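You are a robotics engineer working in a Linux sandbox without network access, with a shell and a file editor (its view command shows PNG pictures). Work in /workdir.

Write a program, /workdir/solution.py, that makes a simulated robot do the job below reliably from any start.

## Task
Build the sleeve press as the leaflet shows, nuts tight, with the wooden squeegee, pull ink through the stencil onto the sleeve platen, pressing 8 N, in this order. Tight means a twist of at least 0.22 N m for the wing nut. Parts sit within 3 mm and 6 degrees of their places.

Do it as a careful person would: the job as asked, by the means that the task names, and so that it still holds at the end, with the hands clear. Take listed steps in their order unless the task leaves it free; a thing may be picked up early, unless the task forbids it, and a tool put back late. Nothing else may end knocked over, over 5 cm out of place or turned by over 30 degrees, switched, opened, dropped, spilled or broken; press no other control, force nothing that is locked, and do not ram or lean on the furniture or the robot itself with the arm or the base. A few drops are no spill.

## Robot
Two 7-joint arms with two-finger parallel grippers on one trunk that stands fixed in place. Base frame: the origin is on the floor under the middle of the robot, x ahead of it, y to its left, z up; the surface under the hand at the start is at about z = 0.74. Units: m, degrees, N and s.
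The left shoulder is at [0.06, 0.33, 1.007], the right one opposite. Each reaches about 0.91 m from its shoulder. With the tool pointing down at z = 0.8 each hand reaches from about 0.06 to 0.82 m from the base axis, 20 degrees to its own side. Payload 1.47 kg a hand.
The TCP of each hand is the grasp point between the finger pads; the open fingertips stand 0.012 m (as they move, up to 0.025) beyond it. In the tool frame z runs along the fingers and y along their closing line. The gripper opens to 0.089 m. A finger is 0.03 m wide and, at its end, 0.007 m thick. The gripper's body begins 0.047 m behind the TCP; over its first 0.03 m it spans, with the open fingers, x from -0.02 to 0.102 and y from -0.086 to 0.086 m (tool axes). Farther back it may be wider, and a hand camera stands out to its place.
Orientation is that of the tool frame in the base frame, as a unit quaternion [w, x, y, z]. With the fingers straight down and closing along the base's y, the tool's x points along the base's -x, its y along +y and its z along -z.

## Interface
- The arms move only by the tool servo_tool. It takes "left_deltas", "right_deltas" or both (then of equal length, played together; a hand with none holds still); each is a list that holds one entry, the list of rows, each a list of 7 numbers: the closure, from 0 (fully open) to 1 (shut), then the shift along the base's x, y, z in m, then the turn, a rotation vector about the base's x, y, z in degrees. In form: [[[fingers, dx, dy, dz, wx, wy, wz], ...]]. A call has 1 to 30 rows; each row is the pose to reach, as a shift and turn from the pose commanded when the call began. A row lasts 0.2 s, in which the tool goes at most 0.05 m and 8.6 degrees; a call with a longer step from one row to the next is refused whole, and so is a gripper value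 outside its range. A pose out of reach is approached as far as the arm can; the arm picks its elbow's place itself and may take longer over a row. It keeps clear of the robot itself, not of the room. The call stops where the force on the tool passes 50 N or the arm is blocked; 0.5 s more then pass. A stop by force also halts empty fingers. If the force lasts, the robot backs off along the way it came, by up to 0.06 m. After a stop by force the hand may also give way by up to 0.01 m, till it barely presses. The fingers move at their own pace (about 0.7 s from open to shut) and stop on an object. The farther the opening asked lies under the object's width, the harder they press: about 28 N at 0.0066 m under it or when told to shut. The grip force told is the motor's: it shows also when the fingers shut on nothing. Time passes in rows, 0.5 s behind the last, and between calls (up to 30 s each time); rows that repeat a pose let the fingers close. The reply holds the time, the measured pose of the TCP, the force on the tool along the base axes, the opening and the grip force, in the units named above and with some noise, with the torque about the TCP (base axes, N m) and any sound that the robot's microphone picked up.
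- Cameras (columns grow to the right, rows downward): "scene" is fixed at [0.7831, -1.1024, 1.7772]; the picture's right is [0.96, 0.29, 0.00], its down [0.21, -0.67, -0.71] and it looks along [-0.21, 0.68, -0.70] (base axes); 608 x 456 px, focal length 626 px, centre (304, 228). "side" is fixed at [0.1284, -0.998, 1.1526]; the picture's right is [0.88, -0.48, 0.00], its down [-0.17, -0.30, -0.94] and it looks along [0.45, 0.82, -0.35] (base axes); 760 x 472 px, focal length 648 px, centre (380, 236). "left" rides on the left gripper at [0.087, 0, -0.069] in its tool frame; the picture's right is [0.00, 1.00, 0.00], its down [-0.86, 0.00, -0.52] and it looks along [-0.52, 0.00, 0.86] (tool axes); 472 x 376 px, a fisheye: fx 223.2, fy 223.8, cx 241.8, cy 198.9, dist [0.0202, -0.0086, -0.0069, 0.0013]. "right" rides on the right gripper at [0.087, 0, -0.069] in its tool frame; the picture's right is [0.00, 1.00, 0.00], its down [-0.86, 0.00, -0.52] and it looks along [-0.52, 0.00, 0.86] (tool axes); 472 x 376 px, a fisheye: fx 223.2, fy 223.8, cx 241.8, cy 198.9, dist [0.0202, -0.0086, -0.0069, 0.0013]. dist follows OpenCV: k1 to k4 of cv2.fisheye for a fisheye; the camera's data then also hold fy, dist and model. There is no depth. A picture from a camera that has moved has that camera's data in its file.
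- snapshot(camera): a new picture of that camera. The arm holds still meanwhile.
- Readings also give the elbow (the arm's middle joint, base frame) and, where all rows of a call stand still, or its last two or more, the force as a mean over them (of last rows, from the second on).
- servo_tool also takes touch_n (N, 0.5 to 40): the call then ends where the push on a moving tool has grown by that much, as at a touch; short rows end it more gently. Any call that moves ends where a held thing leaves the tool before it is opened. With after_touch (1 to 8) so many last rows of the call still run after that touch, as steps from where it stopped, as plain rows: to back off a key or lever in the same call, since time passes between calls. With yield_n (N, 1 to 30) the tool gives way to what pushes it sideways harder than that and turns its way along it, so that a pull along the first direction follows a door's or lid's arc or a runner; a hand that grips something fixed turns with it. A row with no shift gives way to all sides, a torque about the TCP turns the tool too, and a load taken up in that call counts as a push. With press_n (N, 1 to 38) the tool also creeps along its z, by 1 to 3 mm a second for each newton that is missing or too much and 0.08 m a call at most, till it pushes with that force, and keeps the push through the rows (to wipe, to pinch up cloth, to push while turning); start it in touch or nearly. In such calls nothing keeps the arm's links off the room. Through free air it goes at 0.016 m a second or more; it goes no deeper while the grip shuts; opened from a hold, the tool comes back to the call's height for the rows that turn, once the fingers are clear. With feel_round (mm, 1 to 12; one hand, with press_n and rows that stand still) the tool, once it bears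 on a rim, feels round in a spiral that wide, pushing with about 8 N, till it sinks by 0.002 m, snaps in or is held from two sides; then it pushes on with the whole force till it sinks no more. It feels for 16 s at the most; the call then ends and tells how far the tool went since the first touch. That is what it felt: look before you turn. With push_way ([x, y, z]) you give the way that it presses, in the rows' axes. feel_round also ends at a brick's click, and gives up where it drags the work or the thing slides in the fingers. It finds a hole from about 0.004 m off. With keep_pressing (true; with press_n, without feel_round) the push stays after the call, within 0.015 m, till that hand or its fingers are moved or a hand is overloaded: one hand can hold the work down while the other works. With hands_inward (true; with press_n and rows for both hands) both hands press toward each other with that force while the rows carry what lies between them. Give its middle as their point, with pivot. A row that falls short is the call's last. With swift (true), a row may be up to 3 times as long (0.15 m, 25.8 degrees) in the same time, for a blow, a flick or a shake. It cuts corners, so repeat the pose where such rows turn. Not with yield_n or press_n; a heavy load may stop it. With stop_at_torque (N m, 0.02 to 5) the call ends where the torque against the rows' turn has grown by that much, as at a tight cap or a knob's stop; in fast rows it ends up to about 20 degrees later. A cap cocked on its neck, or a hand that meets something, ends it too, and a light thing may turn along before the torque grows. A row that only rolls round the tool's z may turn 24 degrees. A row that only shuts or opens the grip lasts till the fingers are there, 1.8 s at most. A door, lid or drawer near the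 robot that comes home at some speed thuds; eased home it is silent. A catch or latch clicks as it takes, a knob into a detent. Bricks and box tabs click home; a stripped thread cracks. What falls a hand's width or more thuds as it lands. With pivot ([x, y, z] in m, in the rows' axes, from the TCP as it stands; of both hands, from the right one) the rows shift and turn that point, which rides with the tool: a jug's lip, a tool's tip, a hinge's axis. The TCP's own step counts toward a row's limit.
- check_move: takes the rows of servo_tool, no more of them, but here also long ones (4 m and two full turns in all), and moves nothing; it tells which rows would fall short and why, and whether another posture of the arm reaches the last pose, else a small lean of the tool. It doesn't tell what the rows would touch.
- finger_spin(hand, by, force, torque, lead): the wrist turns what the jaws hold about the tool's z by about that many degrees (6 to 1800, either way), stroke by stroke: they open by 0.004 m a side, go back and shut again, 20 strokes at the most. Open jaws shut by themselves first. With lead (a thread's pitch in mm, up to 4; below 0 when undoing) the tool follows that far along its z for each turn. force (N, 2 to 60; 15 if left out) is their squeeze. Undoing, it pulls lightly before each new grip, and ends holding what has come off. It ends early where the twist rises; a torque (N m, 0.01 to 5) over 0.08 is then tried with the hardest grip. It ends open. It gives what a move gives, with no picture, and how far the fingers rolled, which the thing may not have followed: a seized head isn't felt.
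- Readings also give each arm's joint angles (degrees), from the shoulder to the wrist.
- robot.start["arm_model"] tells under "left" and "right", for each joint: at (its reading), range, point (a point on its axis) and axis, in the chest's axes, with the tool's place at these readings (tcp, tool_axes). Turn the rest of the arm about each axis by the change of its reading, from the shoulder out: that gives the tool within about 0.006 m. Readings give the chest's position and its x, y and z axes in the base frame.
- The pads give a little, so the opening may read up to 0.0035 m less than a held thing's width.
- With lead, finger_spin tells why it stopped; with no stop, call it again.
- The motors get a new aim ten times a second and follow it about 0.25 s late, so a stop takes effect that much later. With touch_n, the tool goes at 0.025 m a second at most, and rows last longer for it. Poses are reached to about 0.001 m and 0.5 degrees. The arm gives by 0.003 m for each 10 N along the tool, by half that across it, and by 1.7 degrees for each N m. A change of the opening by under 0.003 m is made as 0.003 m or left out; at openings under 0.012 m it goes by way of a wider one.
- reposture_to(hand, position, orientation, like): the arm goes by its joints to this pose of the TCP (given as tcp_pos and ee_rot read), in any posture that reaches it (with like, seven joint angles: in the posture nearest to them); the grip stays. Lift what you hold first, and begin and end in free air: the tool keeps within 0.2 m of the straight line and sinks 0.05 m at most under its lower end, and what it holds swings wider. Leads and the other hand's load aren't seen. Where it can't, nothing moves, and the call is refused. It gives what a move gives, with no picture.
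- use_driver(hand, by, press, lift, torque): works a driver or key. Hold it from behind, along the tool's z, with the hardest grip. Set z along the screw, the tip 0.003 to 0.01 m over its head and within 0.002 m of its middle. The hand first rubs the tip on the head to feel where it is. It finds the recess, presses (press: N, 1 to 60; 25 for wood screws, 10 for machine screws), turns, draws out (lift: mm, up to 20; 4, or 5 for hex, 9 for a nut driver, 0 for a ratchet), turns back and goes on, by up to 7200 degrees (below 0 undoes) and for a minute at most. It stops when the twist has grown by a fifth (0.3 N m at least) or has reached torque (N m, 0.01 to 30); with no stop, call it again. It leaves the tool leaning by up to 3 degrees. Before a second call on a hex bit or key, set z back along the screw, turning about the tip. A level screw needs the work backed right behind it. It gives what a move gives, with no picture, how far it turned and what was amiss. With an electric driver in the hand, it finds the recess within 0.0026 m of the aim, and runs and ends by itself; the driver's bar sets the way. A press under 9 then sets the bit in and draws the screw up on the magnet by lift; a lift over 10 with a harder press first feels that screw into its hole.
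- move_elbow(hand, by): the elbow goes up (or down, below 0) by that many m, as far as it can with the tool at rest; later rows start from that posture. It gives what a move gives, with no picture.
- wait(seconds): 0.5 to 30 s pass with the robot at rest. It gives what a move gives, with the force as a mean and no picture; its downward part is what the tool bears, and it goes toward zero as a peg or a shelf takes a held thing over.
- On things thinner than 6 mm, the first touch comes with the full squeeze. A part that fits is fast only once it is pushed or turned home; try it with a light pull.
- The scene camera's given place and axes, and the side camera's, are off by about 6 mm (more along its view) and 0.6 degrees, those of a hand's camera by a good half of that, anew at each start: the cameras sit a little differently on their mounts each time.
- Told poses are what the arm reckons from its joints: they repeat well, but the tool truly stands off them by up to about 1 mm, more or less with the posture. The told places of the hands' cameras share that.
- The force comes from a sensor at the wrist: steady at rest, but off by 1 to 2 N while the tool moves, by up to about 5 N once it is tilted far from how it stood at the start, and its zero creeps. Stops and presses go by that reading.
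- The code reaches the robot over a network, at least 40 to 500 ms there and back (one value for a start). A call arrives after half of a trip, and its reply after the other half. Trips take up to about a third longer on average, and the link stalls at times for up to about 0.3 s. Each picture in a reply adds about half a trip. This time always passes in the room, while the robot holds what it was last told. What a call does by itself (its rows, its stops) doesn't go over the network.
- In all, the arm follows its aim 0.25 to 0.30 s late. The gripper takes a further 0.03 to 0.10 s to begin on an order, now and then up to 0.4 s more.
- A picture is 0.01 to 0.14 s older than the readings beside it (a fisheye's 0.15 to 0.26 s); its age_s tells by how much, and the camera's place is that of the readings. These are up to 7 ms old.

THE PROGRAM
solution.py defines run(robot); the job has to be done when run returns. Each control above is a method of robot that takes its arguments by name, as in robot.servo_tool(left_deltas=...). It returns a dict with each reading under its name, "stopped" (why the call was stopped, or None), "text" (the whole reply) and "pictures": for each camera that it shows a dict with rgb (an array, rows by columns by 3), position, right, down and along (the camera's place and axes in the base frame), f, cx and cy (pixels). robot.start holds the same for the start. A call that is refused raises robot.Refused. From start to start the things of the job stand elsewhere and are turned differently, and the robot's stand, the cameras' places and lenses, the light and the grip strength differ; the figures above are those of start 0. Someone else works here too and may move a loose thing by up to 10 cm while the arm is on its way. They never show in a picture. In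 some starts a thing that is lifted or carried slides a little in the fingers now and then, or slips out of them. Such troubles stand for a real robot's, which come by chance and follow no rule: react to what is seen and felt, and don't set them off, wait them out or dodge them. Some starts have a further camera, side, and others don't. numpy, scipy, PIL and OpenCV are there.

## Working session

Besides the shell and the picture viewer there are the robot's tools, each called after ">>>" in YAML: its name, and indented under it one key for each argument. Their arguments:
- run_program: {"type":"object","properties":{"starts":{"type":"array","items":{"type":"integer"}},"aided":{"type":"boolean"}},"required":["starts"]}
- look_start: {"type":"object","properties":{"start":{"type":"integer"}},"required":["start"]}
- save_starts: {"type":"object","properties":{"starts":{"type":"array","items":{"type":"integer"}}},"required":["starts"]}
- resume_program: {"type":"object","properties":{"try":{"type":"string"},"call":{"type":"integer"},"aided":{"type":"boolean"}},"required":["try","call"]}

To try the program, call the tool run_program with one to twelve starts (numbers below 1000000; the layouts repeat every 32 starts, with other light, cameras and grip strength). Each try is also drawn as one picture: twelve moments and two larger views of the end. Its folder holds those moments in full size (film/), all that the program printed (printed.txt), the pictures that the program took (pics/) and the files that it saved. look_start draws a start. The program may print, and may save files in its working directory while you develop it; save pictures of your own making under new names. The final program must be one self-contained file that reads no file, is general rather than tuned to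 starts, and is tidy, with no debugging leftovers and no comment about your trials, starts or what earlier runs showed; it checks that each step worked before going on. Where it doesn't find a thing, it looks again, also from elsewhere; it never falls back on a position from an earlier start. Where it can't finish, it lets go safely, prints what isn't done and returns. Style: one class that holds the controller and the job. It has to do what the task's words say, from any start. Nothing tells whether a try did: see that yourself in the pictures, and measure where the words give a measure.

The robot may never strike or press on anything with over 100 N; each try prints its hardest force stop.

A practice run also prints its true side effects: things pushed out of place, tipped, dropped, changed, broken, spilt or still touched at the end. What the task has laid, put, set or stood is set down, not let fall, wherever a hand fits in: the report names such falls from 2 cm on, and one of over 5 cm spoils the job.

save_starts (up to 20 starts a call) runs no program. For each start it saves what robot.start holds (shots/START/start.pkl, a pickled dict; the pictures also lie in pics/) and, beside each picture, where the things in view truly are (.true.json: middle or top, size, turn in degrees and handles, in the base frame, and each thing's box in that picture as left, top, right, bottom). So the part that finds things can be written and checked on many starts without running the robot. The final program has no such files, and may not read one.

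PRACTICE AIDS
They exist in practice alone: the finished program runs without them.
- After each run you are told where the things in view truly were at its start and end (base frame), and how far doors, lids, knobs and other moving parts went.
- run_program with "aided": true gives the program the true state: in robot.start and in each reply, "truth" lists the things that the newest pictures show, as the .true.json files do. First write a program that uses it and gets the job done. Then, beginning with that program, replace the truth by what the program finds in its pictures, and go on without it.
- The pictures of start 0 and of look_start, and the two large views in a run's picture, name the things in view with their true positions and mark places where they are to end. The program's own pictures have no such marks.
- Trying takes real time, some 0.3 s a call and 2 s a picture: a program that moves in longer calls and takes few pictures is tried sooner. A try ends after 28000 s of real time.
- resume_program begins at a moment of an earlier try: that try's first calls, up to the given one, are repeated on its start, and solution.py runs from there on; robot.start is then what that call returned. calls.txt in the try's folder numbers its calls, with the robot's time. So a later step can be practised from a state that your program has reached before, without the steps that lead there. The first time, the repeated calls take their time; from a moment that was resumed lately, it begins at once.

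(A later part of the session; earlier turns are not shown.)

```bash
cd /workdir && cat dev/p5_job.py
```

```text
# ---------------------------------------------------------------- the job

SIDE = {'left': 1, 'right': -1}
STIFFNESS, ATTEMPTS = 6.7, 16
PRINT_FORCE, STROKE_START, STROKE_END = 8, 64, -74
TIGHT_TORQUE, NUT_SEAT = 0.4, 33

# The leaflet's steps: the part, its places in the press frame, its turns there, how far over its place it meets the
# tip of its post and how far over it it may come to rest.
LEAFLET = [
    ('spacer', [(x, y, 0) for x, y in STUDS], range(0, 360, 30), 44, 2.5),
    ('rail', [(105, 0, 18)], (90, 270), 26, 3),
    ('washer', [(x, y, 30) for x, y in STUDS], range(0, 360, 30), 14, 3.5),
    ('nut', [(x, y, 40) for x, y in STUDS], range(0, 360, 30), 4, 1.5),
    ('fork', [(105, 0, 30)], (90, 270), 9, 6.5),
    ('riser', [(-5, 0, 0)], (0, 180), 26, 2.5),
    ('platen', [(-5, 0, 17)], (0, 180), 9, 2.5),
    ('pad', [(x, y, 0) for x, y in PEGS], range(0, 360, 30), 12, 9),
    ('screen', [(-5, 0, 30)], (0,), 13, 3),
]
# How many of each part there are, in the order in which they are easiest to make out.
STOCK = dict(screen=1, rail=1, platen=1, squeegee=1, riser=1, pad=2, fork=1, spacer=2, washer=2, nut=2)
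# How to press a part home from above: (the fingers' opening, the height of their tips, turns of the closing line).
CLICKS = {'fork': (31, 23, (90, 270)), 'pad': (12, 30, range(0, 360, 30))}


class PressBuilder:
    """Controls the robot and does the job. A step that doesn't work out raises RuntimeError and is tried afresh."""

    def __init__(self, robot):
        self.robot = robot
        self.state = dict(robot.start)
        chest = frame(np.array(self.state['chest position']) * 1000, np.transpose(self.state['chest axes']))
        self.shoulder = {hand: apply(chest, np.array(self.state['arm_model'][hand]['point'][0]) * 1000)
                         for hand in SIDE}
        self.opening = dict.fromkeys(SIDE, OPEN)
        self.mount = dict.fromkeys(SIDE, np.eye(4))
        self.hand = 'right'
        self.base = frame((520, 0, 770))
        self.stand = frame((500, 0, TABLE_LEVEL))
        self.parts = []
        self.load = None
        self.random = np.random.default_rng(0)

    # ------------------------------------------------------------ readings of the working hand

    def reading(self, name):
        return np.array(self.state[f'{self.hand}_{name}'], float)

    def tool(self):
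        return frame(self.reading('tcp_pos') * 1000, Rotation.from_quat(np.roll(self.reading('ee_rot'), -1)).as_matrix())

    def roll(self):
        """How far the wrist is rolled from the middle of its range, counted like a twist."""
        return SIDE[self.hand] * self.reading('joint angles')[6]

    def holds(self, width):
        return width - 5 < self.reading('width') * 1000 < width + 2.5 and self.reading('width') > 0.0012

    # ------------------------------------------------------------ motion

    def rows(self, poses):
        start = self.tool()
        return [[1 - self.opening[self.hand] / OPEN, *(pose[:3, 3] - start[:3, 3]) / 1000,
                 *rotvec(pose[:3, :3] @ start[:3, :3].T)] for pose in poses]

    def follow(self, poses, shift=45, turn=8.2, **options):
        """Moves through the poses. Returns True if a stop that the options ask for cut it short."""
        for _ in range(12):
            poses = spaced([self.tool(), *poses], shift, turn)
            self.state.update(self.robot.servo_tool(**{f'{self.hand}_deltas': [self.rows(poses[:30])]}, **options))
            stopped = self.state['stopped']
            if stopped and 'left the tool' in stopped and not self.load:
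                away = [norm((inv(self.tool()) @ pose - np.eye(4)) * [50, 50, 50, 1]) for pose in poses[:30]]
                poses = poses[np.argmin(away):]
            elif stopped and 'asked' not in stopped:
                raise RuntimeError(stopped)
            elif stopped or len(poses) <= 30:
                return bool(stopped)
            else:
                poses = poses[30:]
        raise RuntimeError('the arm makes no headway')

    def step(self, by, **options):
        return self.follow([shifted(self.tool(), by)], **options)

    def spin(self, start, by, pace, **options):
        """Rolls the tool from a pose about that pose's own axis; positive is anticlockwise from above."""
        return self.follow([start @ frame(turn=-UP * by * k / 3) for k in (1, 2, 3)], turn=pace, **options)

    def grip(self, opening):
        self.opening[self.hand] = max(opening, 0)
        self.follow([self.tool()] * 2)

    def bulk(self, tool):
        """Points of the hand and its load at a tool pose, in the press frame."""
        return apply(inv(self.base) @ tool, np.vstack(gripper_points(20, 20) + ((self.load.points,) if self.load else ())))

    def hover(self, tool):
        """The pose lifted to where the hand and its load pass over all parts."""
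        return shifted(tool, UP * max(0, SAFE_LEVEL - self.bulk(tool)[:, 2].min()))

    def meets_stand(self, tool):
        points = self.bulk(tool)
        return np.any(points[:, 2] < stand_level(self.stand, points, 20))

    def drawn_back(self, tool, by):
        """The pose moved toward the robot; along the load if that points away from the robot."""
        way = unit(tool[:3, 0] * [1, 1, 0]) if self.load else self.base[:3, 0]
        share = way @ self.base[:3, 0]
        return shifted(tool, -by * (way * np.sign(share) if abs(share) > 0.6 else self.base[:3, 0]))

    def rise(self):
        start = self.tool()
        height = self.hover(start)[2, 3] - start[2, 3]
        if height > 3:
            self.follow([shifted(start, UP * min(h, height)) for h in (3, 8, 16, 30, height)])

    def travel(self, target, settle=0):
        """Goes up and across to above a pose, round the leaflet's stand."""
        self.rise()
        start, end = self.tool(), self.hover(target)
        for back in range(0, 300, 30):
            first, last = self.drawn_back(start, back), self.drawn_back(end, back * self.meets_stand(end))
            path = [self.hover(pose) for pose in route(self.shoulder[self.hand], first, self.roll(), last)]
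            if not any(self.meets_stand(pose) for pose in path):
                break
        self.follow([first] * (2 if back else 0) + path + [end] * (settle + bool(back)))

    def descend(self, target, gentle=6, touch=3):
        """Goes straight down to a pose, slowly at last, unless it touches something. Returns the height left."""
        def left():
            return self.tool()[2, 3] - target[2, 3]

        for level, shift, force in ((gentle, 45, touch + 2), (0, 1.01, touch)):
            if left() > level + 0.2 and self.follow([shifted(target, UP * level)], shift, touch_n=force):
                if left() > level + 3:
                    break
        return left()

    def go_over(self, target):
        """Comes to rest exactly above a pose."""
        self.travel(target)
        above = self.hover(target)
        if norm(self.tool()[:3, 3] - above[:3, 3]) > 6 or norm(rotvec(self.tool()[:3, :3] @ above[:3, :3].T)) > 3:
            raise RuntimeError('the hand does not get there')

    def reaches(self, *targets):
        """Asks the robot whether the hand gets down to each of the poses in turn."""
        poses, roll, start = [], self.roll(), self.tool()
        for target in targets:
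            path = route(self.shoulder[self.hand], start, roll, target)
            poses += [self.hover(pose) for pose in path[::-6][::-1]] + [target, self.hover(target)]
            start, roll = target, winding(self.shoulder[self.hand], target)
        try:
            return 'short' not in self.robot.check_move(**{f'{self.hand}_deltas': [self.rows(poses[:30])]})['text']
        except self.robot.Refused:
            return False

    def park(self):
        side = SIDE[self.hand]
        self.travel(frame(self.shoulder[self.hand] + [270, side * 140, 75], tool_turn(side * 45)))

    def use(self, hand):
        if hand != self.hand:
            self.park()
            self.hand = hand

    # ------------------------------------------------------------ looking

    def look(self):
        """A view from the working hand, without its own fingers and their load."""
        reply = self.robot.snapshot(camera=self.hand)
        self.state.update(reply)
        view, tool = make_view(reply['pictures'][self.hand], self.mount[self.hand]), self.tool()
        fingers, rest = gripper_boxes(*[self.reading('width') * 1000] * 2)
        for points in [lattice(ranges, 12) for ranges in fingers + rest[:5]] + ([self.load.points] if self.load else []):
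            paint(view.usable, project(view, apply(tool, points)), 0, 4)
        return view

    def look_from(self, tool):
        options = [self.drawn_back(self.hover(tool), back) for back in range(0, 300, 15)]
        self.travel(next((pose for pose in options if not self.meets_stand(pose)), options[-1]), settle=2)
        return self.look()

    def look_down(self, camera, azimuth):
        """A view with the camera at a place, or as near to it as the arm gets."""
        turn = tool_turn(azimuth)
        return self.look_from(frame(within_reach(self.shoulder[self.hand], camera - turn @ CAMERA), turn))

    def sight(self, tool):
        """Two views from either side of the way down to a pose."""
        above = self.hover(tool)
        return [self.look_from(shifted(above, tool[:3, 1] * [1, 1, 0] * side)) for side in (35, -35)]

    def things(self, without=None):
        return [(SHAPES[part.name], part.pose) for part in self.parts if part is not without and part.pose is not None]

    def sight_base(self, views, without=None):
        """Updates the base's pose, which a push may have changed."""
        base, support = refine(BASE, self.base, views, (3, 3, 0.01, 0.01, 0.01, 1), (5, 4, 3, 2), self.things(without))
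        if support > 0.3:
            for part in self.parts:
                if part.fitted:
                    part.pose = base @ inv(self.base) @ part.pose
            self.base = base

    def side_views(self, offset=0):
        side = SIDE[self.hand]
        return [self.look_down(apply(self.base, [offset, side * y, 230]), side * 90) for y in (480, 330, 180)]

    def touch_base(self):
        """Feels the height of the base's top."""
        self.opening[self.hand] = 0
        for place in ((-20, 75), (20, 60), (-60, 90)):
            spot = apply(self.base, [place[0], SIDE[self.hand] * place[1], fingertip(0) - 8])
            target = frame(spot, tool_turn(bearing(spot - self.shoulder[self.hand])))
            self.go_over(target)
            if 1 < self.descend(target, 15, 2) < 15:
                level = self.tool()[2, 3] - fingertip(0)
                self.rise()
                self.opening[self.hand] = OPEN
                return level
        raise RuntimeError('the base is not where it seemed to be')

    def get_bearings(self):
        """Finds the press, calibrates both hand cameras on it and finds the parts."""
        views = []
        for self.hand, side in SIDE.items():
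            views.append(self.look_down(self.shoulder[self.hand] + [410, -30 * side, 95], 90 * side))
            self.park()
        self.base, views = find_base(views, self.base[2, 3]), []
        self.stand = frame((290, 0, TABLE_LEVEL))
        for hand in ('right', 'left'):
            self.use(hand)
            own = self.side_views()
            middle = within_reach(self.shoulder[hand], apply(self.base, [0, 0, 130]), 610)
            self.travel(frame(middle, self.tool()[:3, :3]))
            for roll in SIDE[hand] * np.array([135, 45, -45, -135]):
                self.spin(self.tool(), roll - self.roll(), 23)
                self.follow([self.tool()] * 2)
                own.append(self.look())
            mount, self.base, _ = calibrate(own, find_base(own[3:], self.base[2, 3]), np.eye(4), 3,
                                            (14, 12, 10, 8, 5, 4, 3, 2))
            self.base[2, 3] = self.touch_base()
            self.mount[hand], self.base, support = calibrate(own, self.base, mount, 0.01, (4, 3, 2, 2))
            if support < 0.4:
                raise RuntimeError('the press is not made out')
            views += own
        self.stand = find_stand(views, self.base)
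        self.parts = [SimpleNamespace(name=name, pose=None, fitted=False, sure=False)
                      for name, count in STOCK.items() for _ in range(count)]
        self.take_stock(views)

    def take_stock(self, views):
        """Finds all loose parts in views of the whole work place."""
        for part in self.parts:
            part.pose = part.pose if part.fitted else None
        for name in STOCK:
            loose = [part for part in self.parts if part.name == name and not part.fitted]
            fits = locate(name, views, self.base, self.things()) if loose else []
            for part, fit in zip(loose, fits):
                if fit.agreement > 0.45:
                    part.pose, part.sure = fit.pose, fit.merit > 1.2 and tilt_of(fit.pose) < 1

    def survey(self):
        """Looks over the whole work place again, from other places than before."""
        views, offset = [], self.random.uniform(-90, 40)
        for hand in sorted(SIDE, key=lambda hand: hand != self.hand):
            self.use(hand)
            self.opening[hand] = OPEN
            views += self.side_views(offset) + [self.look_down(apply(self.base, [offset, 0, 230]), SIDE[hand] * -45)]
        self.take_stock(views)

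    def inspect(self, part):
        """Takes a close look for a part round the place where it was last known."""
        shape = SHAPES[part.name]
        centre = apply(part.pose, shape.centre)
        self.use(min(SIDE, key=lambda hand: norm(centre - self.shoulder[hand]) - 40 * (hand == self.hand)))
        self.opening[self.hand] = OPEN
        azimuth = bearing(centre - self.shoulder[self.hand]) + self.random.uniform(-20, 20)
        over = np.append(centre[:2], self.base[2, 3] + 150 + 0.6 * shape.radius)
        views = [self.look_down(over + rot([0, 0, azimuth]) @ [x, y, 0], azimuth)
                 for x, y in ((0, 60), (65 + 0.3 * shape.radius, 0), (0, -60))]
        fits = [fit for fit in locate(part.name, views, self.base, self.things(part), centre, 130) if fit.merit > 1]
        if not fits:
            part.pose = None
            raise RuntimeError('it is not where it was')
        fit = max(fits, key=lambda fit: fit.merit - norm(fit.centre - centre) / 500)
        part.pose, part.sure = fit.pose, norm(fit.centre - centre) < 45

    def find(self, name):
        """A loose part of this name, with its pose freshly known."""
        def loose():
            return [part for part in self.parts if part.name == name and not part.fitted and part.pose is not None]

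        if not loose():
            self.survey()
        if not loose():
            raise RuntimeError('it is not to be seen')
        part = min(loose(), key=lambda part: tilt_of(part.pose) // 35 * 1000 + norm(part.pose[:3, 3] - self.tool()[:3, 3]))
        for _ in range(2):
            if not part.sure:
                self.inspect(part)
        return part

    # ------------------------------------------------------------ handling

    def plan(self, part, goals, whim):
        """The best way within reach to bring a part to a goal or, failing that, to a better place to start from."""
        ground = height_maps(self.base, self.stand, self.things(part))
        options = list(grasps(part.name, part.pose, ground))
        fitter = min(SIDE, key=lambda hand: min(norm(goal[:3, 3] - self.shoulder[hand]) for goal in goals))
        spots = [spot for spot in free_spots(part.name, ground) if norm((spot - part.pose[:3, 3])[:2]) > 25
                 and 260 < norm((spot - self.shoulder[fitter])[:2]) < 660]
        spots.sort(key=lambda spot: 2 * norm(spot - part.pose[:3, 3]) + norm(spot - goals[0][:3, 3])
                   + 60 * whim * self.random.random())
        plans = []
        for hand, shoulder in self.shoulder.items():
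            own = [SimpleNamespace(**{**vars(grasp), 'hand': hand, 'cost': grasp.cost + whim * self.random.random()
                                      + strain(shoulder, grasp.tool, self.base) + 0.3 * (hand != self.hand)})
                   for grasp in options]
            own = sorted((grasp for grasp in own if grasp.cost < np.inf), key=lambda grasp: grasp.cost)
            if tilt_of(part.pose) < 35:
                plans += sorted(fittings(shoulder, part.name, own[:150], goals, ground), key=lambda plan: plan.cost)[:8]
            plans += islice(stagings(shoulder, part.name, own, spots, ground), 8)
        for plan in sorted(plans, key=lambda plan: plan.cost + 8 * (plan.goal is None)):
            self.use(plan.grasp.hand)
            if self.reaches(plan.grasp.tool, plan.place):
                return plan
        self.nudge(part, ground)
        raise RuntimeError('it had to be pushed free first')

    def nudge(self, part, ground):
        """Pushes a part that the fingers can't get round to where they can."""
        part.sure = False
        self.use(min(SIDE, key=lambda hand: norm(part.pose[:3, 3] - self.shoulder[hand])))
        self.opening[self.hand] = 0
        for _, start, end in sorted(nudges(part.name, part.pose, ground), key=lambda stroke: stroke[0])[:8]:
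            start, end = (easiest(self.shoulder[self.hand], pose, self.base) for pose in (start, end))
            if self.reaches(start):
                self.go_over(start)
                if self.descend(start) < 1:
                    self.step(end[:3, 3] - start[:3, 3], shift=4, touch_n=8)
                return

    def pick(self, part, grasp):
        shape = SHAPES[part.name]
        part.sure = False
        self.opening[self.hand] = OPEN
        views, others = self.sight(grasp.tool), [(BASE, self.base), *self.things(part)]
        pose, support = refine(shape, part.pose, views, (2, 2, 1.5, 0.1, 0.1, 4), others=others)
        change = apply(pose, shape.centre) - apply(part.pose, shape.centre)
        if support < 0.3 or norm(change) > 3.5:
            raise RuntimeError('it is not where it was')
        part.pose = shifted(pose, -UP * change[2])
        target = part.pose @ grasp.in_part
        self.opening[self.hand] = opening_for(grasp.width)
        self.go_over(target)
        left = self.descend(shifted(target, UP * -3), 9) - 3 if grasp.grounded else self.descend(target)
        if left > 1.5:
            raise RuntimeError('something is in the way of the fingers')
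        if grasp.grounded:
            self.step(UP * (0.1 + max(0, fingertip(grasp.width) - fingertip(self.opening[self.hand]))))
        self.grip(grasp.width - 10)
        if not self.holds(grasp.width):
            raise RuntimeError('the grip missed')
        aside = unit(target[:3, 0] * [1, 1, 0])
        grasp.in_part = inv(part.pose) @ shifted(target, aside * (aside @ (self.tool() - target)[:3, 3]))
        self.load = SimpleNamespace(part=part, grasp=grasp, origin=self.tool(),
                                    points=apply(inv(grasp.in_part), shape.points))
        self.rise()
        if not self.holds(grasp.width):
            raise RuntimeError('it slipped out of the fingers')

    def release(self):
        part, grasp = self.load.part, self.load.grasp
        part.pose, self.load = self.tool() @ inv(grasp.in_part), None
        self.grip(opening_for(grasp.width))

    def set_down(self, place):
        self.go_over(place)
        if self.descend(shifted(place, UP * -5), 10) > 11:
            raise RuntimeError('something is in the way')
        self.release()
        self.rise()

    def recover(self):
        """After a setback: puts back what the hand still holds and gets the hand clear."""
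        try:
            if self.load and self.holds(self.load.grasp.width):
                self.travel(self.load.origin)
                self.descend(shifted(self.load.origin, UP * -3), 9)
        except (RuntimeError, self.robot.Refused) as setback:
            print(f'while putting back: {setback}')
        if self.load:
            self.release()
        elif self.reading('grip_force') > 5 and self.reading('width') > 0.0012:
            self.grip(min(self.reading('width') * 1000 + 10, OPEN))
        self.rise()

    def bring(self, name, goals, finish):
        """Takes a loose part to above one of the goals, which are poses in the press frame, and has it finished."""
        setbacks = 0
        for _ in range(ATTEMPTS):
            try:
                part = self.find(name)
                plan = self.plan(part, [self.base @ goal for goal in goals], min(setbacks, 3))
                self.pick(part, plan.grasp)
                if plan.goal is None:
                    self.set_down(plan.place)
                    continue
                goal = inv(self.base) @ plan.goal
                self.sight_base(self.sight(plan.place), part)
                finish(part, self.base @ goal @ plan.grasp.in_part)
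                return goal
            except (RuntimeError, self.robot.Refused) as setback:
                print(f'{name}: {setback}')
                setbacks += 1
                self.recover()
        raise RuntimeError(f'the {name} does not get into its place')

    # ------------------------------------------------------------ the steps

    def sink(self, level, free):
        """Goes slowly on down to a height while it makes headway, giving way to what pushes the hand sideways."""
        for _ in range(6):
            start = self.tool()[2, 3]
            push = (self.reading('contact_force') - free) * [1, 1, 0]
            if norm(push) > 1.5:
                self.step(push / STIFFNESS)
            if not self.step(UP * (level - self.tool()[2, 3]), shift=1.2, touch_n=4) or start - self.tool()[2, 3] < 0.4:
                break
        return self.tool()[2, 3]

    def feel_round(self, middle, radius):
        """Bears lightly on what holds the part up while the hand spirals outward, so that it drops where it fits."""
        self.step(UP * -1.5)
        middle = shifted(middle, UP * (self.tool() - middle)[2, 3])
        sway = min(3, 50 * radius / SHAPES[self.load.part.name].radius)
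        centre, phase = (middle @ inv(self.load.grasp.in_part))[:3, 3], self.random.uniform(0, 360)
        count = max(22, int(4.5 * radius ** 2))
        self.follow([shifted(turned_about(middle, centre, UP * sway * share * np.sin(0.9 * k)),
                             rot(UP * (phase + 360 * share * max(2, radius / 0.7))) @ [radius * share, 0, 0])
                     for k, share in enumerate(np.sqrt(np.linspace(0, 1, count)))], shift=1.6, touch_n=8)

    def insert(self, place, entry, rest):
        """Lowers the held part over its posts to its seat, feeling for the way wherever it catches."""
        self.go_over(place)
        if self.descend(shifted(place, UP * (entry + 6)), 0) > 2:
            raise RuntimeError('something is in the way')
        self.follow([shifted(place, UP * (entry + 5))])
        free, caught, tries = self.reading('contact_force'), self.hover(place), 0
        while (gap := self.sink(place[2, 3] - 2.5, free) - place[2, 3]) > rest:
            if self.tool()[2, 3] < caught[2, 3] - 2.5:
                caught, tries = self.tool(), 0
            if tries == 4:
                raise RuntimeError('it does not go down')
            self.feel_round(caught, (1.3 + 0.4 * tries) * (1.6 if gap > entry - 2.5 else 1))
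            tries += 1
        if not self.holds(self.load.grasp.width):
            raise RuntimeError('it slipped out of the fingers')

    def click(self, part, top):
        """Presses a part home from above until it clicks."""
        self.opening[self.hand], height, turns = CLICKS[part.name]
        height += fingertip(self.opening[self.hand])
        options = [top @ frame(UP * height, tool_turn(turn, lean)) for turn in turns for lean in (0, 7, -7)]
        target = min(options, key=lambda tool: strain(self.shoulder[self.hand], tool, self.base) + tilt_of(tool) / -4)
        self.go_over(target)
        free = self.reading('contact_force')
        self.descend(shifted(target, UP * -2), 14)
        clicked = False
        for _ in range(30):
            push = self.reading('contact_force') - free
            if clicked or push[2] > 41:
                break
            self.step([*push[:2] / STIFFNESS, -1.5 if push[2] < 35 else -0.8])
            clicked = 'snap' in self.state['text'] or 'click' in self.state['text']
        self.step(UP * (self.reading('contact_force') - free)[2] / 2.5)
        if not clicked and self.descend(shifted(target, UP * -2), 14) > 3.3:
            raise RuntimeError('it does not click home')

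    def screw_down(self, part):
        """Runs a wing nut down its stud, half a turn at a time between the open fingers, and tightens it."""
        def centred():
            tool = self.tool()
            return frame([*home[:2], tool[2, 3]], swing(tool[:3, 2], axis) @ tool[:3, :3])

        seat, axis = self.base[2, 3] + NUT_SEAT, self.tool()[:3, 2]
        home = apply(part.pose, UP * 16) - axis * (fingertip(9) - 4)
        last = twist_of(self.tool()[:3, :3]) - self.roll() - 95
        self.grip(9)
        self.follow([frame(home, self.tool()[:3, :3])])
        for _ in range(24):
            self.descend(shifted(centred(), UP * -5), 5)
            above = apply(self.tool(), UP * fingertip(9))[2] - 10 - seat
            free = self.reading('moment')[2]
            ahead = wrap(last - twist_of(self.tool()[:3, :3]) + 90) - 90
            self.step(UP * 1.5)
            if ahead < 0 and self.spin(centred(), ahead, 20 if above > 2.5 else 11, stop_at_torque=0.15) and above < 3:
                break
            self.grip(47)
            self.spin(centred(), 191 if self.roll() < -45 else 11, 23)
            self.grip(9)
        else:
            raise RuntimeError('the nut does not run down')
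        for _ in range(25):
            if (torque := self.reading('moment')[2] - free) > TIGHT_TORQUE:
                break
            self.spin(self.tool(), -np.clip((TIGHT_TORQUE - torque) * 35, 2.5, 8), 5)
        else:
            raise RuntimeError('the nut does not get tight')
        self.grip(24)
        part.pose = frame([*part.pose[:2, 3], seat], UP * (twist_of(self.tool()[:3, :3]) + 11))
        print(f'nut tightened with {torque:.2f} N m')

    def confirm(self, part):
        """Looks whether a part sits in its place."""
        self.opening[self.hand] = OPEN
        self.rise()
        views = self.sight(self.tool())
        self.sight_base(views)
        refine(SHAPES[part.name], part.pose, views, (2, 2, 3, 3, 3, 3), others=[(BASE, self.base), *self.things(part)])

    def fit(self, name, places, turns, entry, rest):
        """One step of the leaflet."""
        def finish(part, place):
            goal = place @ inv(self.load.grasp.in_part)
            self.insert(place, entry, rest)
            self.release()
            if name == 'nut':
                self.screw_down(part)
            else:
                if name in CLICKS:
                    self.click(part, shifted(goal, (part.pose - goal)[:3, 3] * [1, 1, 0]))
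                part.pose = goal
            self.rise()
            part.fitted = True
            self.confirm(part)

        places = list(places)
        while places:
            done = self.bring(name, [frame(place, UP * turn) for place in places for turn in turns], finish)
            places.remove(min(places, key=lambda place: norm(place - done[:3, 3])))

    def pull(self, part, place):
        """Pulls the held squeegee over the stencil and stands it back where it was."""
        self.go_over(place)
        free = self.reading('contact_force')
        if abs(self.descend(shifted(place, UP * -5), 9, 2) - 5) > 4:
            raise RuntimeError('the blade does not meet the stencil')
        options = dict(press_n=PRINT_FORCE, push_way=[0, 0, -1], keep_pressing=True)
        for _ in range(3):
            self.follow([self.tool()] * 10, **options)
            lack = PRINT_FORCE - (self.reading('contact_force') - free)[2]
            if abs(lack) < 0.4:
                break
            options['press_n'] += np.clip(lack, -2, 2)
        self.step(self.base[:3, 0] * (STROKE_END - STROKE_START), shift=5, **options)
        print(f"stroke pulled at {(self.reading('contact_force') - free)[2]:.1f} N")
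        self.rise()
        self.set_down(self.load.origin)

    def work(self):
        steps = [('finding the press', self.get_bearings, ())]
        steps += [(f'fitting the {step[0]}', self.fit, step) for step in LEAFLET]
        steps += [('printing', self.bring, ('squeegee', [frame((STROKE_START, 0, 30), UP * turn) for turn in (90, 270)],
                                            self.pull))]
        try:
            while steps:
                _, action, arguments = steps[0]
                action(*arguments)
                steps.pop(0)
        except (RuntimeError, self.robot.Refused) as setback:
            print(f'Gave up: {setback}. Not done: {", ".join(step[0] for step in steps)}.')
        self.park()


def run(robot):
    PressBuilder(robot).work()
```

```bash
cd /workdir && cat dev/p1_geo.py dev/p2_model.py
```

```text
"""Builds the sleeve press from its loose parts and pulls one print with the squeegee.

Lengths are in mm, angles in degrees, forces in N. A pose is a 4 x 4 matrix. A part's own frame has its origin in
the middle of its underside, z up and x along its length. The press frame has its origin in the middle of the base's
top and x toward the studs.
"""
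from functools import lru_cache
from itertools import islice, product
from types import SimpleNamespace

import cv2
import numpy as np
from scipy.spatial import ConvexHull
from scipy.spatial.transform import Rotation

UP = np.array([0., 0., 1.])
DOWN = np.diag([-1., 1., -1.])
inv = np.linalg.inv
norm = np.linalg.norm


# ---------------------------------------------------------------- geometry

def rot(vector):
    return Rotation.from_rotvec(vector, degrees=True).as_matrix()


def rotvec(matrix):
    return Rotation.from_matrix(matrix).as_rotvec(degrees=True)


def unit(v):
    return v / np.maximum(norm(v, axis=-1, keepdims=True), 1e-12)


def wrap(angle, period=360):
    return (angle + period / 2) % period - period / 2


def angle_between(a, b):
    return np.degrees(np.arccos(np.clip(np.sum(unit(a) * unit(b), axis=-1), -1, 1)))


def bearing(v):
    return np.degrees(np.arctan2(v[..., 1], v[..., 0]))


def frame(place=(0, 0, 0), turn=(0, 0, 0)):
    """A pose from a position and a rotation (vector or matrix)."""
    pose = np.eye(4)
    pose[:3, :3] = turn if np.ndim(turn) == 2 else rot(turn)
    pose[:3, 3] = place
    return pose


def apply(pose, points):
    return np.asarray(points) @ pose[:3, :3].T + pose[:3, 3]


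def shifted(pose, by):
    return frame(pose[:3, 3] + by, pose[:3, :3])


def turned_about(pose, point, turn):
    return frame(point, turn) @ frame(-np.asarray(point)) @ pose


def swing(start, end):
    """The shortest rotation that takes one direction to another."""
    axis = np.cross(start, end)
    return rot((unit(axis) if norm(axis) > 1e-9 else np.array([1., 0, 0])) * angle_between(start, end))


def tool_turn(azimuth, lean=0.):
    """Tool orientation with the camera's side toward azimuth; a positive lean raises the camera."""
    return rot([0, 0, azimuth + 180]) @ rot([0, lean, 0]) @ DOWN


def twist_of(turn):
    """The azimuth that the camera's side has once the tool is swung to point straight down."""
    return bearing(swing(turn[:, 2], -UP) @ turn[:, 0])


def box(xs, ys, zs):
    return np.array([[x, y, z] for x in xs for y in ys for z in zs], float)


def lattice(ranges, pitch):
    """Points all over the surface of a box."""
    axes = [np.linspace(a, b, int(abs(b - a) // pitch) + 2) for a, b in ranges]
    grid = np.stack(np.meshgrid(*axes, indexing='ij'), axis=-1)
    surface = np.ones(grid.shape[:3], bool)
    surface[1:-1, 1:-1, 1:-1] = False
    return grid[surface]


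def lathe(profile, x=0., y=0., sides=32):
    """A convex solid of revolution from (radius, height) pairs."""
    angles = np.arange(sides) * 2 * np.pi / sides
    return np.array([[x + r * np.cos(a), y + r * np.sin(a), z] for r, z in profile for a in angles])


def slab(outline, thickness, side=1):
    """A convex plate in the x-z plane from (x, z) pairs, mirrored in x if side is -1."""
    return np.array([[side * x, y, z] for x, z in outline for y in (-thickness / 2, thickness / 2)], float)


def fingertip(opening):
    """How far the fingertips stand beyond the TCP."""
    return np.sqrt(51.1 ** 2 - (opening / 2 - 10) ** 2) - 25.6


# ---------------------------------------------------------------- models

def make_shape(pieces, rims=(), pitch=1.5):
    """A rigid thing made of coloured convex solids, with points along its edges for matching against pictures.

    A rim is the mouth of a hole: (x, y, z, radius, 1 if it faces up or -1 if it faces down).
    """
    colours, solids = zip(*pieces)
    faces, edges = [], []
    for solid in solids:
        hull = ConvexHull(solid)
        faces.append(np.unique(hull.equations.round(5), axis=0))
        for i, (corners, neighbours) in enumerate(zip(hull.simplices, hull.neighbors)):
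            for k, j in enumerate(neighbours):
                first, second = hull.equations[i, :3], hull.equations[j, :3]
                if j > i and first @ second < 0.9999:
                    a, b = solid[np.delete(corners, k)]
                    count = max(1, round(norm(b - a) / pitch))
                    edges += [[a + (b - a) * (n + 0.5) / count, unit(b - a), first, second] for n in range(count)]
    creases = len(edges)
    for x, y, z, radius, facing in rims:
        for a in np.linspace(0, 2 * np.pi, 20, endpoint=False):
            edges.append([[x + radius * np.cos(a), y + radius * np.sin(a), z], [-np.sin(a), np.cos(a), 0],
                          facing * UP, facing * UP])
    edge, tangent, first, second = np.array(edges).transpose(1, 0, 2)
    sharp = np.sum(first * second, axis=1) < 0.8
    sharp[creases:] = True
    points = np.vstack(solids)
    centre = (points.min(0) + points.max(0)) / 2
    return SimpleNamespace(colours=colours, solids=solids, points=points, centre=centre, faces=faces, edge=edge,
                           radius=norm(points - centre, axis=1).max(), tangent=tangent, first=first, second=second,
                           sharp=sharp)


def hides(shape, points, eye):
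    """Which of the points the shape hides from the eye; all in its own frame."""
    hidden = np.zeros(len(points), bool)
    for faces in shape.faces:
        height = points @ faces[:, :3].T + faces[:, 3]
        rate = (eye - points) @ faces[:, :3].T
        crossing = -height / np.where(abs(rate) < 1e-9, 1e-9, rate)
        hidden |= np.where(rate < 0, crossing, 0).max(1).clip(0) < np.where(rate >= 0, crossing, 1).min(1)
    return hidden


def visible_edges(shape, eye):
    """The shape's edge points that are seen from the eye, and which of them lie on an outline."""
    first = np.sum(shape.first * (eye - shape.edge), axis=1)
    second = np.sum(shape.second * (eye - shape.edge), axis=1)
    outline = first * second < 0
    index = np.flatnonzero(outline | (shape.sharp & (first > 0) & (second > 0)))
    index = index[~hides(shape, shape.edge[index] + 0.25 * unit(shape.first[index] + shape.second[index]), eye)]
    return index, outline[index]


def holes(xs, radius, bottom=None, top=None):
    return [(x, 0, z, radius, facing) for x in xs for z, facing in ((bottom, -1), (top, 1)) if z is not None]


TABLE_LEVEL, BOARD_LEVEL, TABLE_EDGE = -30, -18, -204
STAND_DEPTH, STAND_WIDTH, STAND_HEIGHT = 194, 420, 265
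POSTS = [(60, -365), (60, -421)]
STUDS = [(105, -105), (105, 105)]
PEGS = [(-110, -55), (-110, 55)]
WING = [(8, 3.5), (16, 6.5), (19, 13.5), (18, 20), (12.5, 20), (7.5, 9.5)]
HANDLE = [(-28, 25), (28, 25), (28, 71), (24, 75), (-24, 75), (-28, 71)]
CHEEK = [(9, 0), (29, 0), (29, 19), (19, 23), (9, 19)]

BASE = make_shape([('walnut', box((-130, 130), (-140, 140), (-18, 0)))]
                  + [('metal', lathe([(4, 0), (4, 42), (3, 44)], x, y, 16)) for x, y in STUDS]
                  + [('metal', lathe([(4, 0), (4, 19), (2, 26)], x, 0, 16)) for x in (-45, 35)]
                  + [('metal', lathe([(3.75, 0), (3.75, 6), (1.5, 12)], x, y, 16)) for x, y in PEGS], pitch=4)
BOARD = make_shape([('board', box((-165, 165), (-450, 450), (TABLE_LEVEL, BOARD_LEVEL)))]
                   + [('pine', box((40 + s * 6, 40 + s * 20), (175, 245), (BOARD_LEVEL, 1))) for s in (1, -1)]
                   + [('pine', box((x - 9, x + 9), (275, 435), (BOARD_LEVEL, -10))) for x in (-55, 125)]
                   + [('pine', lathe([(r, BOARD_LEVEL), (r, top)], x, y, 12))
                      for x, y in POSTS for r, top in ((7, -9), (3.5, 1))], pitch=20)
SHAPES = {
    'spacer': make_shape([('black', lathe([(10, 0), (10, 18)]))], holes([0], 4.5, 0, 18)),
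    'rail': make_shape([('redwood', box((-125, 125), (-19, 19), (0, 12)))]
                       + [('metal', lathe([(2.5, 12), (2.5, 19), (1.5, 21)], x, 0, 8)) for x in (-20, 20)],
                       holes([-105, 105], 5, 0, 12), pitch=3),
    'washer': make_shape([('metal', lathe([(12, 0), (12, 3)]))], holes([0], 4.5, 0, 3)),
    'nut': make_shape([('metal', lathe([(8, 0), (8, 10)], sides=24))] + [('metal', slab(WING, 3, s)) for s in (1, -1)],
                      holes([0], 4, 0, 10), pitch=1.2),
    'fork': make_shape([('yellow', box((-29, 29), (-8, 8), (0, 4)))]
                       + [('yellow', slab(CHEEK, 16, s)) for s in (1, -1)], holes([-20, 20], 3.5, 0)),
    'riser': make_shape([('pine', box((-58, 58), (-18, 18), (0, 17)))], holes([-40, 40], 5, 0, 17), pitch=2.5),
    'platen': make_shape([('black', box((-75, 75), (-28, 28), (9, 12))), ('pine', box((-75, 75), (-28, 28), (0, 9)))],
                         holes([-40, 40], 5, 0), pitch=3),
    'pad': make_shape([('blue', lathe([(15, 0), (15, 30)])),
                       ('metal', lathe([(3, 30), (3, 38), (1.2, 43)], sides=12))], holes([0], 4, 0)),
    'screen': make_shape([('metal', box((-100, 100), (s * 57, s * 75), (0, 18))) for s in (1, -1)]
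                         + [('metal', box((s * 82, s * 100), (-75, 75), (0, 18))) for s in (1, -1)]
                         + [('metal', box((100, 118), (-7, 7), (9, 17)))], pitch=4),
    'squeegee': make_shape([('redwood', slab(HANDLE, 22)),
                            ('yellow', box((-30, 30), (-4, 4), (0, 25)))], pitch=2),
}

# The ways in which each part can rest: (tilt about its x, roll about its z, the turn after which it looks the same).
RESTS = {
    'spacer': [(0, 0, 0), (90, 0, 180)],
    'rail': [(0, 0, 180)],
    'washer': [(0, 0, 0)],
    'nut': [(0, 0, 180), (90, 0, 360), (92, 18, 360), (92, -18, 360), (119, 0, 360), (180, 0, 180)],
    'fork': [(0, 0, 180), (90, 0, 360)],
    'riser': [(0, 0, 180), (90, 0, 180)],
    'platen': [(0, 0, 180)],
    'pad': [(0, 0, 0), (90, 0, 360)],
    'screen': [(0, 0, 360)],
    'squeegee': [(0, 0, 180), (90, 0, 360)],
}

# Each material's log brightness and two log tints relative to the board's, then their spreads.
COLOURS = {
    'board': ((-0.03, 0, 0), (0.16, 0.018, 0.011)),
    'table': ((-0.17, -0.27, -0.11), (0.3, 0.028, 0.022)),
    'walnut': ((-0.55, 0.02, 0.09), (0.17, 0.045, 0.016)),
    'redwood': ((-0.46, 0.16, 0.125), (0.19, 0.06, 0.025)),
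    'pine': ((-0.2, 0.19, 0), (0.22, 0.04, 0.02)),
    'black': ((-0.95, -0.24, 0.03), (0.22, 0.06, 0.02)),
    'metal': ((0, -0.2, 0.02), (0.28, 0.06, 0.017)),
    'blue': ((-0.35, -0.84, -0.11), (0.3, 0.13, 0.06)),
    'yellow': ((-0.25, 0.7, -0.36), (0.32, 0.2, 0.13)),
}
TINTS = np.array([[1 / 3, 1 / 3, 1 / 3], [0.55, 0.28, -0.83], [0.83, -1.38, 0.55]], np.float32)


OPEN, WRIST_HEIGHT, WRIST_OFFSET = 88.8, 247, 76
CAMERA = np.array([87., 0, -69])


def gripper_boxes(narrowest, widest):
    """Boxes in the tool frame round the fingers as they move between two openings, then round the rest of the hand."""
    tip, half = fingertip(narrowest), widest / 2
    fingers, rest = [], []
    for s in (1, -1):
        fingers += [((-15.5, 15.5), (s * narrowest / 2, s * (half + 7)), (tip - 40, tip)),
                    ((-7.5, 7.5), (s * (half + 7), s * (half + 15)), (tip - 40, tip - 12))]
        rest += [((-15, 15), (s * half, s * (half + 24)), (tip - 60, tip - 36)),
                 ((-13, 13), (s * half, s * (half + 44)), (-95, tip - 58))]
    rest += [((-26, 26), (-53, 53), (-95, -47)), ((-39, 39), (-53, 53), (-200, -95)),
             ((-58, -34), (-19, 19), (-122, -86)), ((70, 114), (-20, 20), (-108, -62))]
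    return fingers, rest


@lru_cache(maxsize=64)
def gripper_points(narrowest, widest):
    """Points on the fingers, then on the rest of the hand and wherever the wrist may be, in the tool frame."""
    fingers, rest = gripper_boxes(narrowest, widest)
    wrist = [rot([0, 0, a]) @ ([WRIST_OFFSET, 0, -WRIST_HEIGHT] + rot([0, b, 0]) @ [45, 0, 0])
             for a in range(-125, 126, 10) for b in range(0, 360, 30)]
    return np.vstack([lattice(b, 4) for b in fingers]), np.vstack([lattice(b, 12) for b in rest] + [wrist])
```

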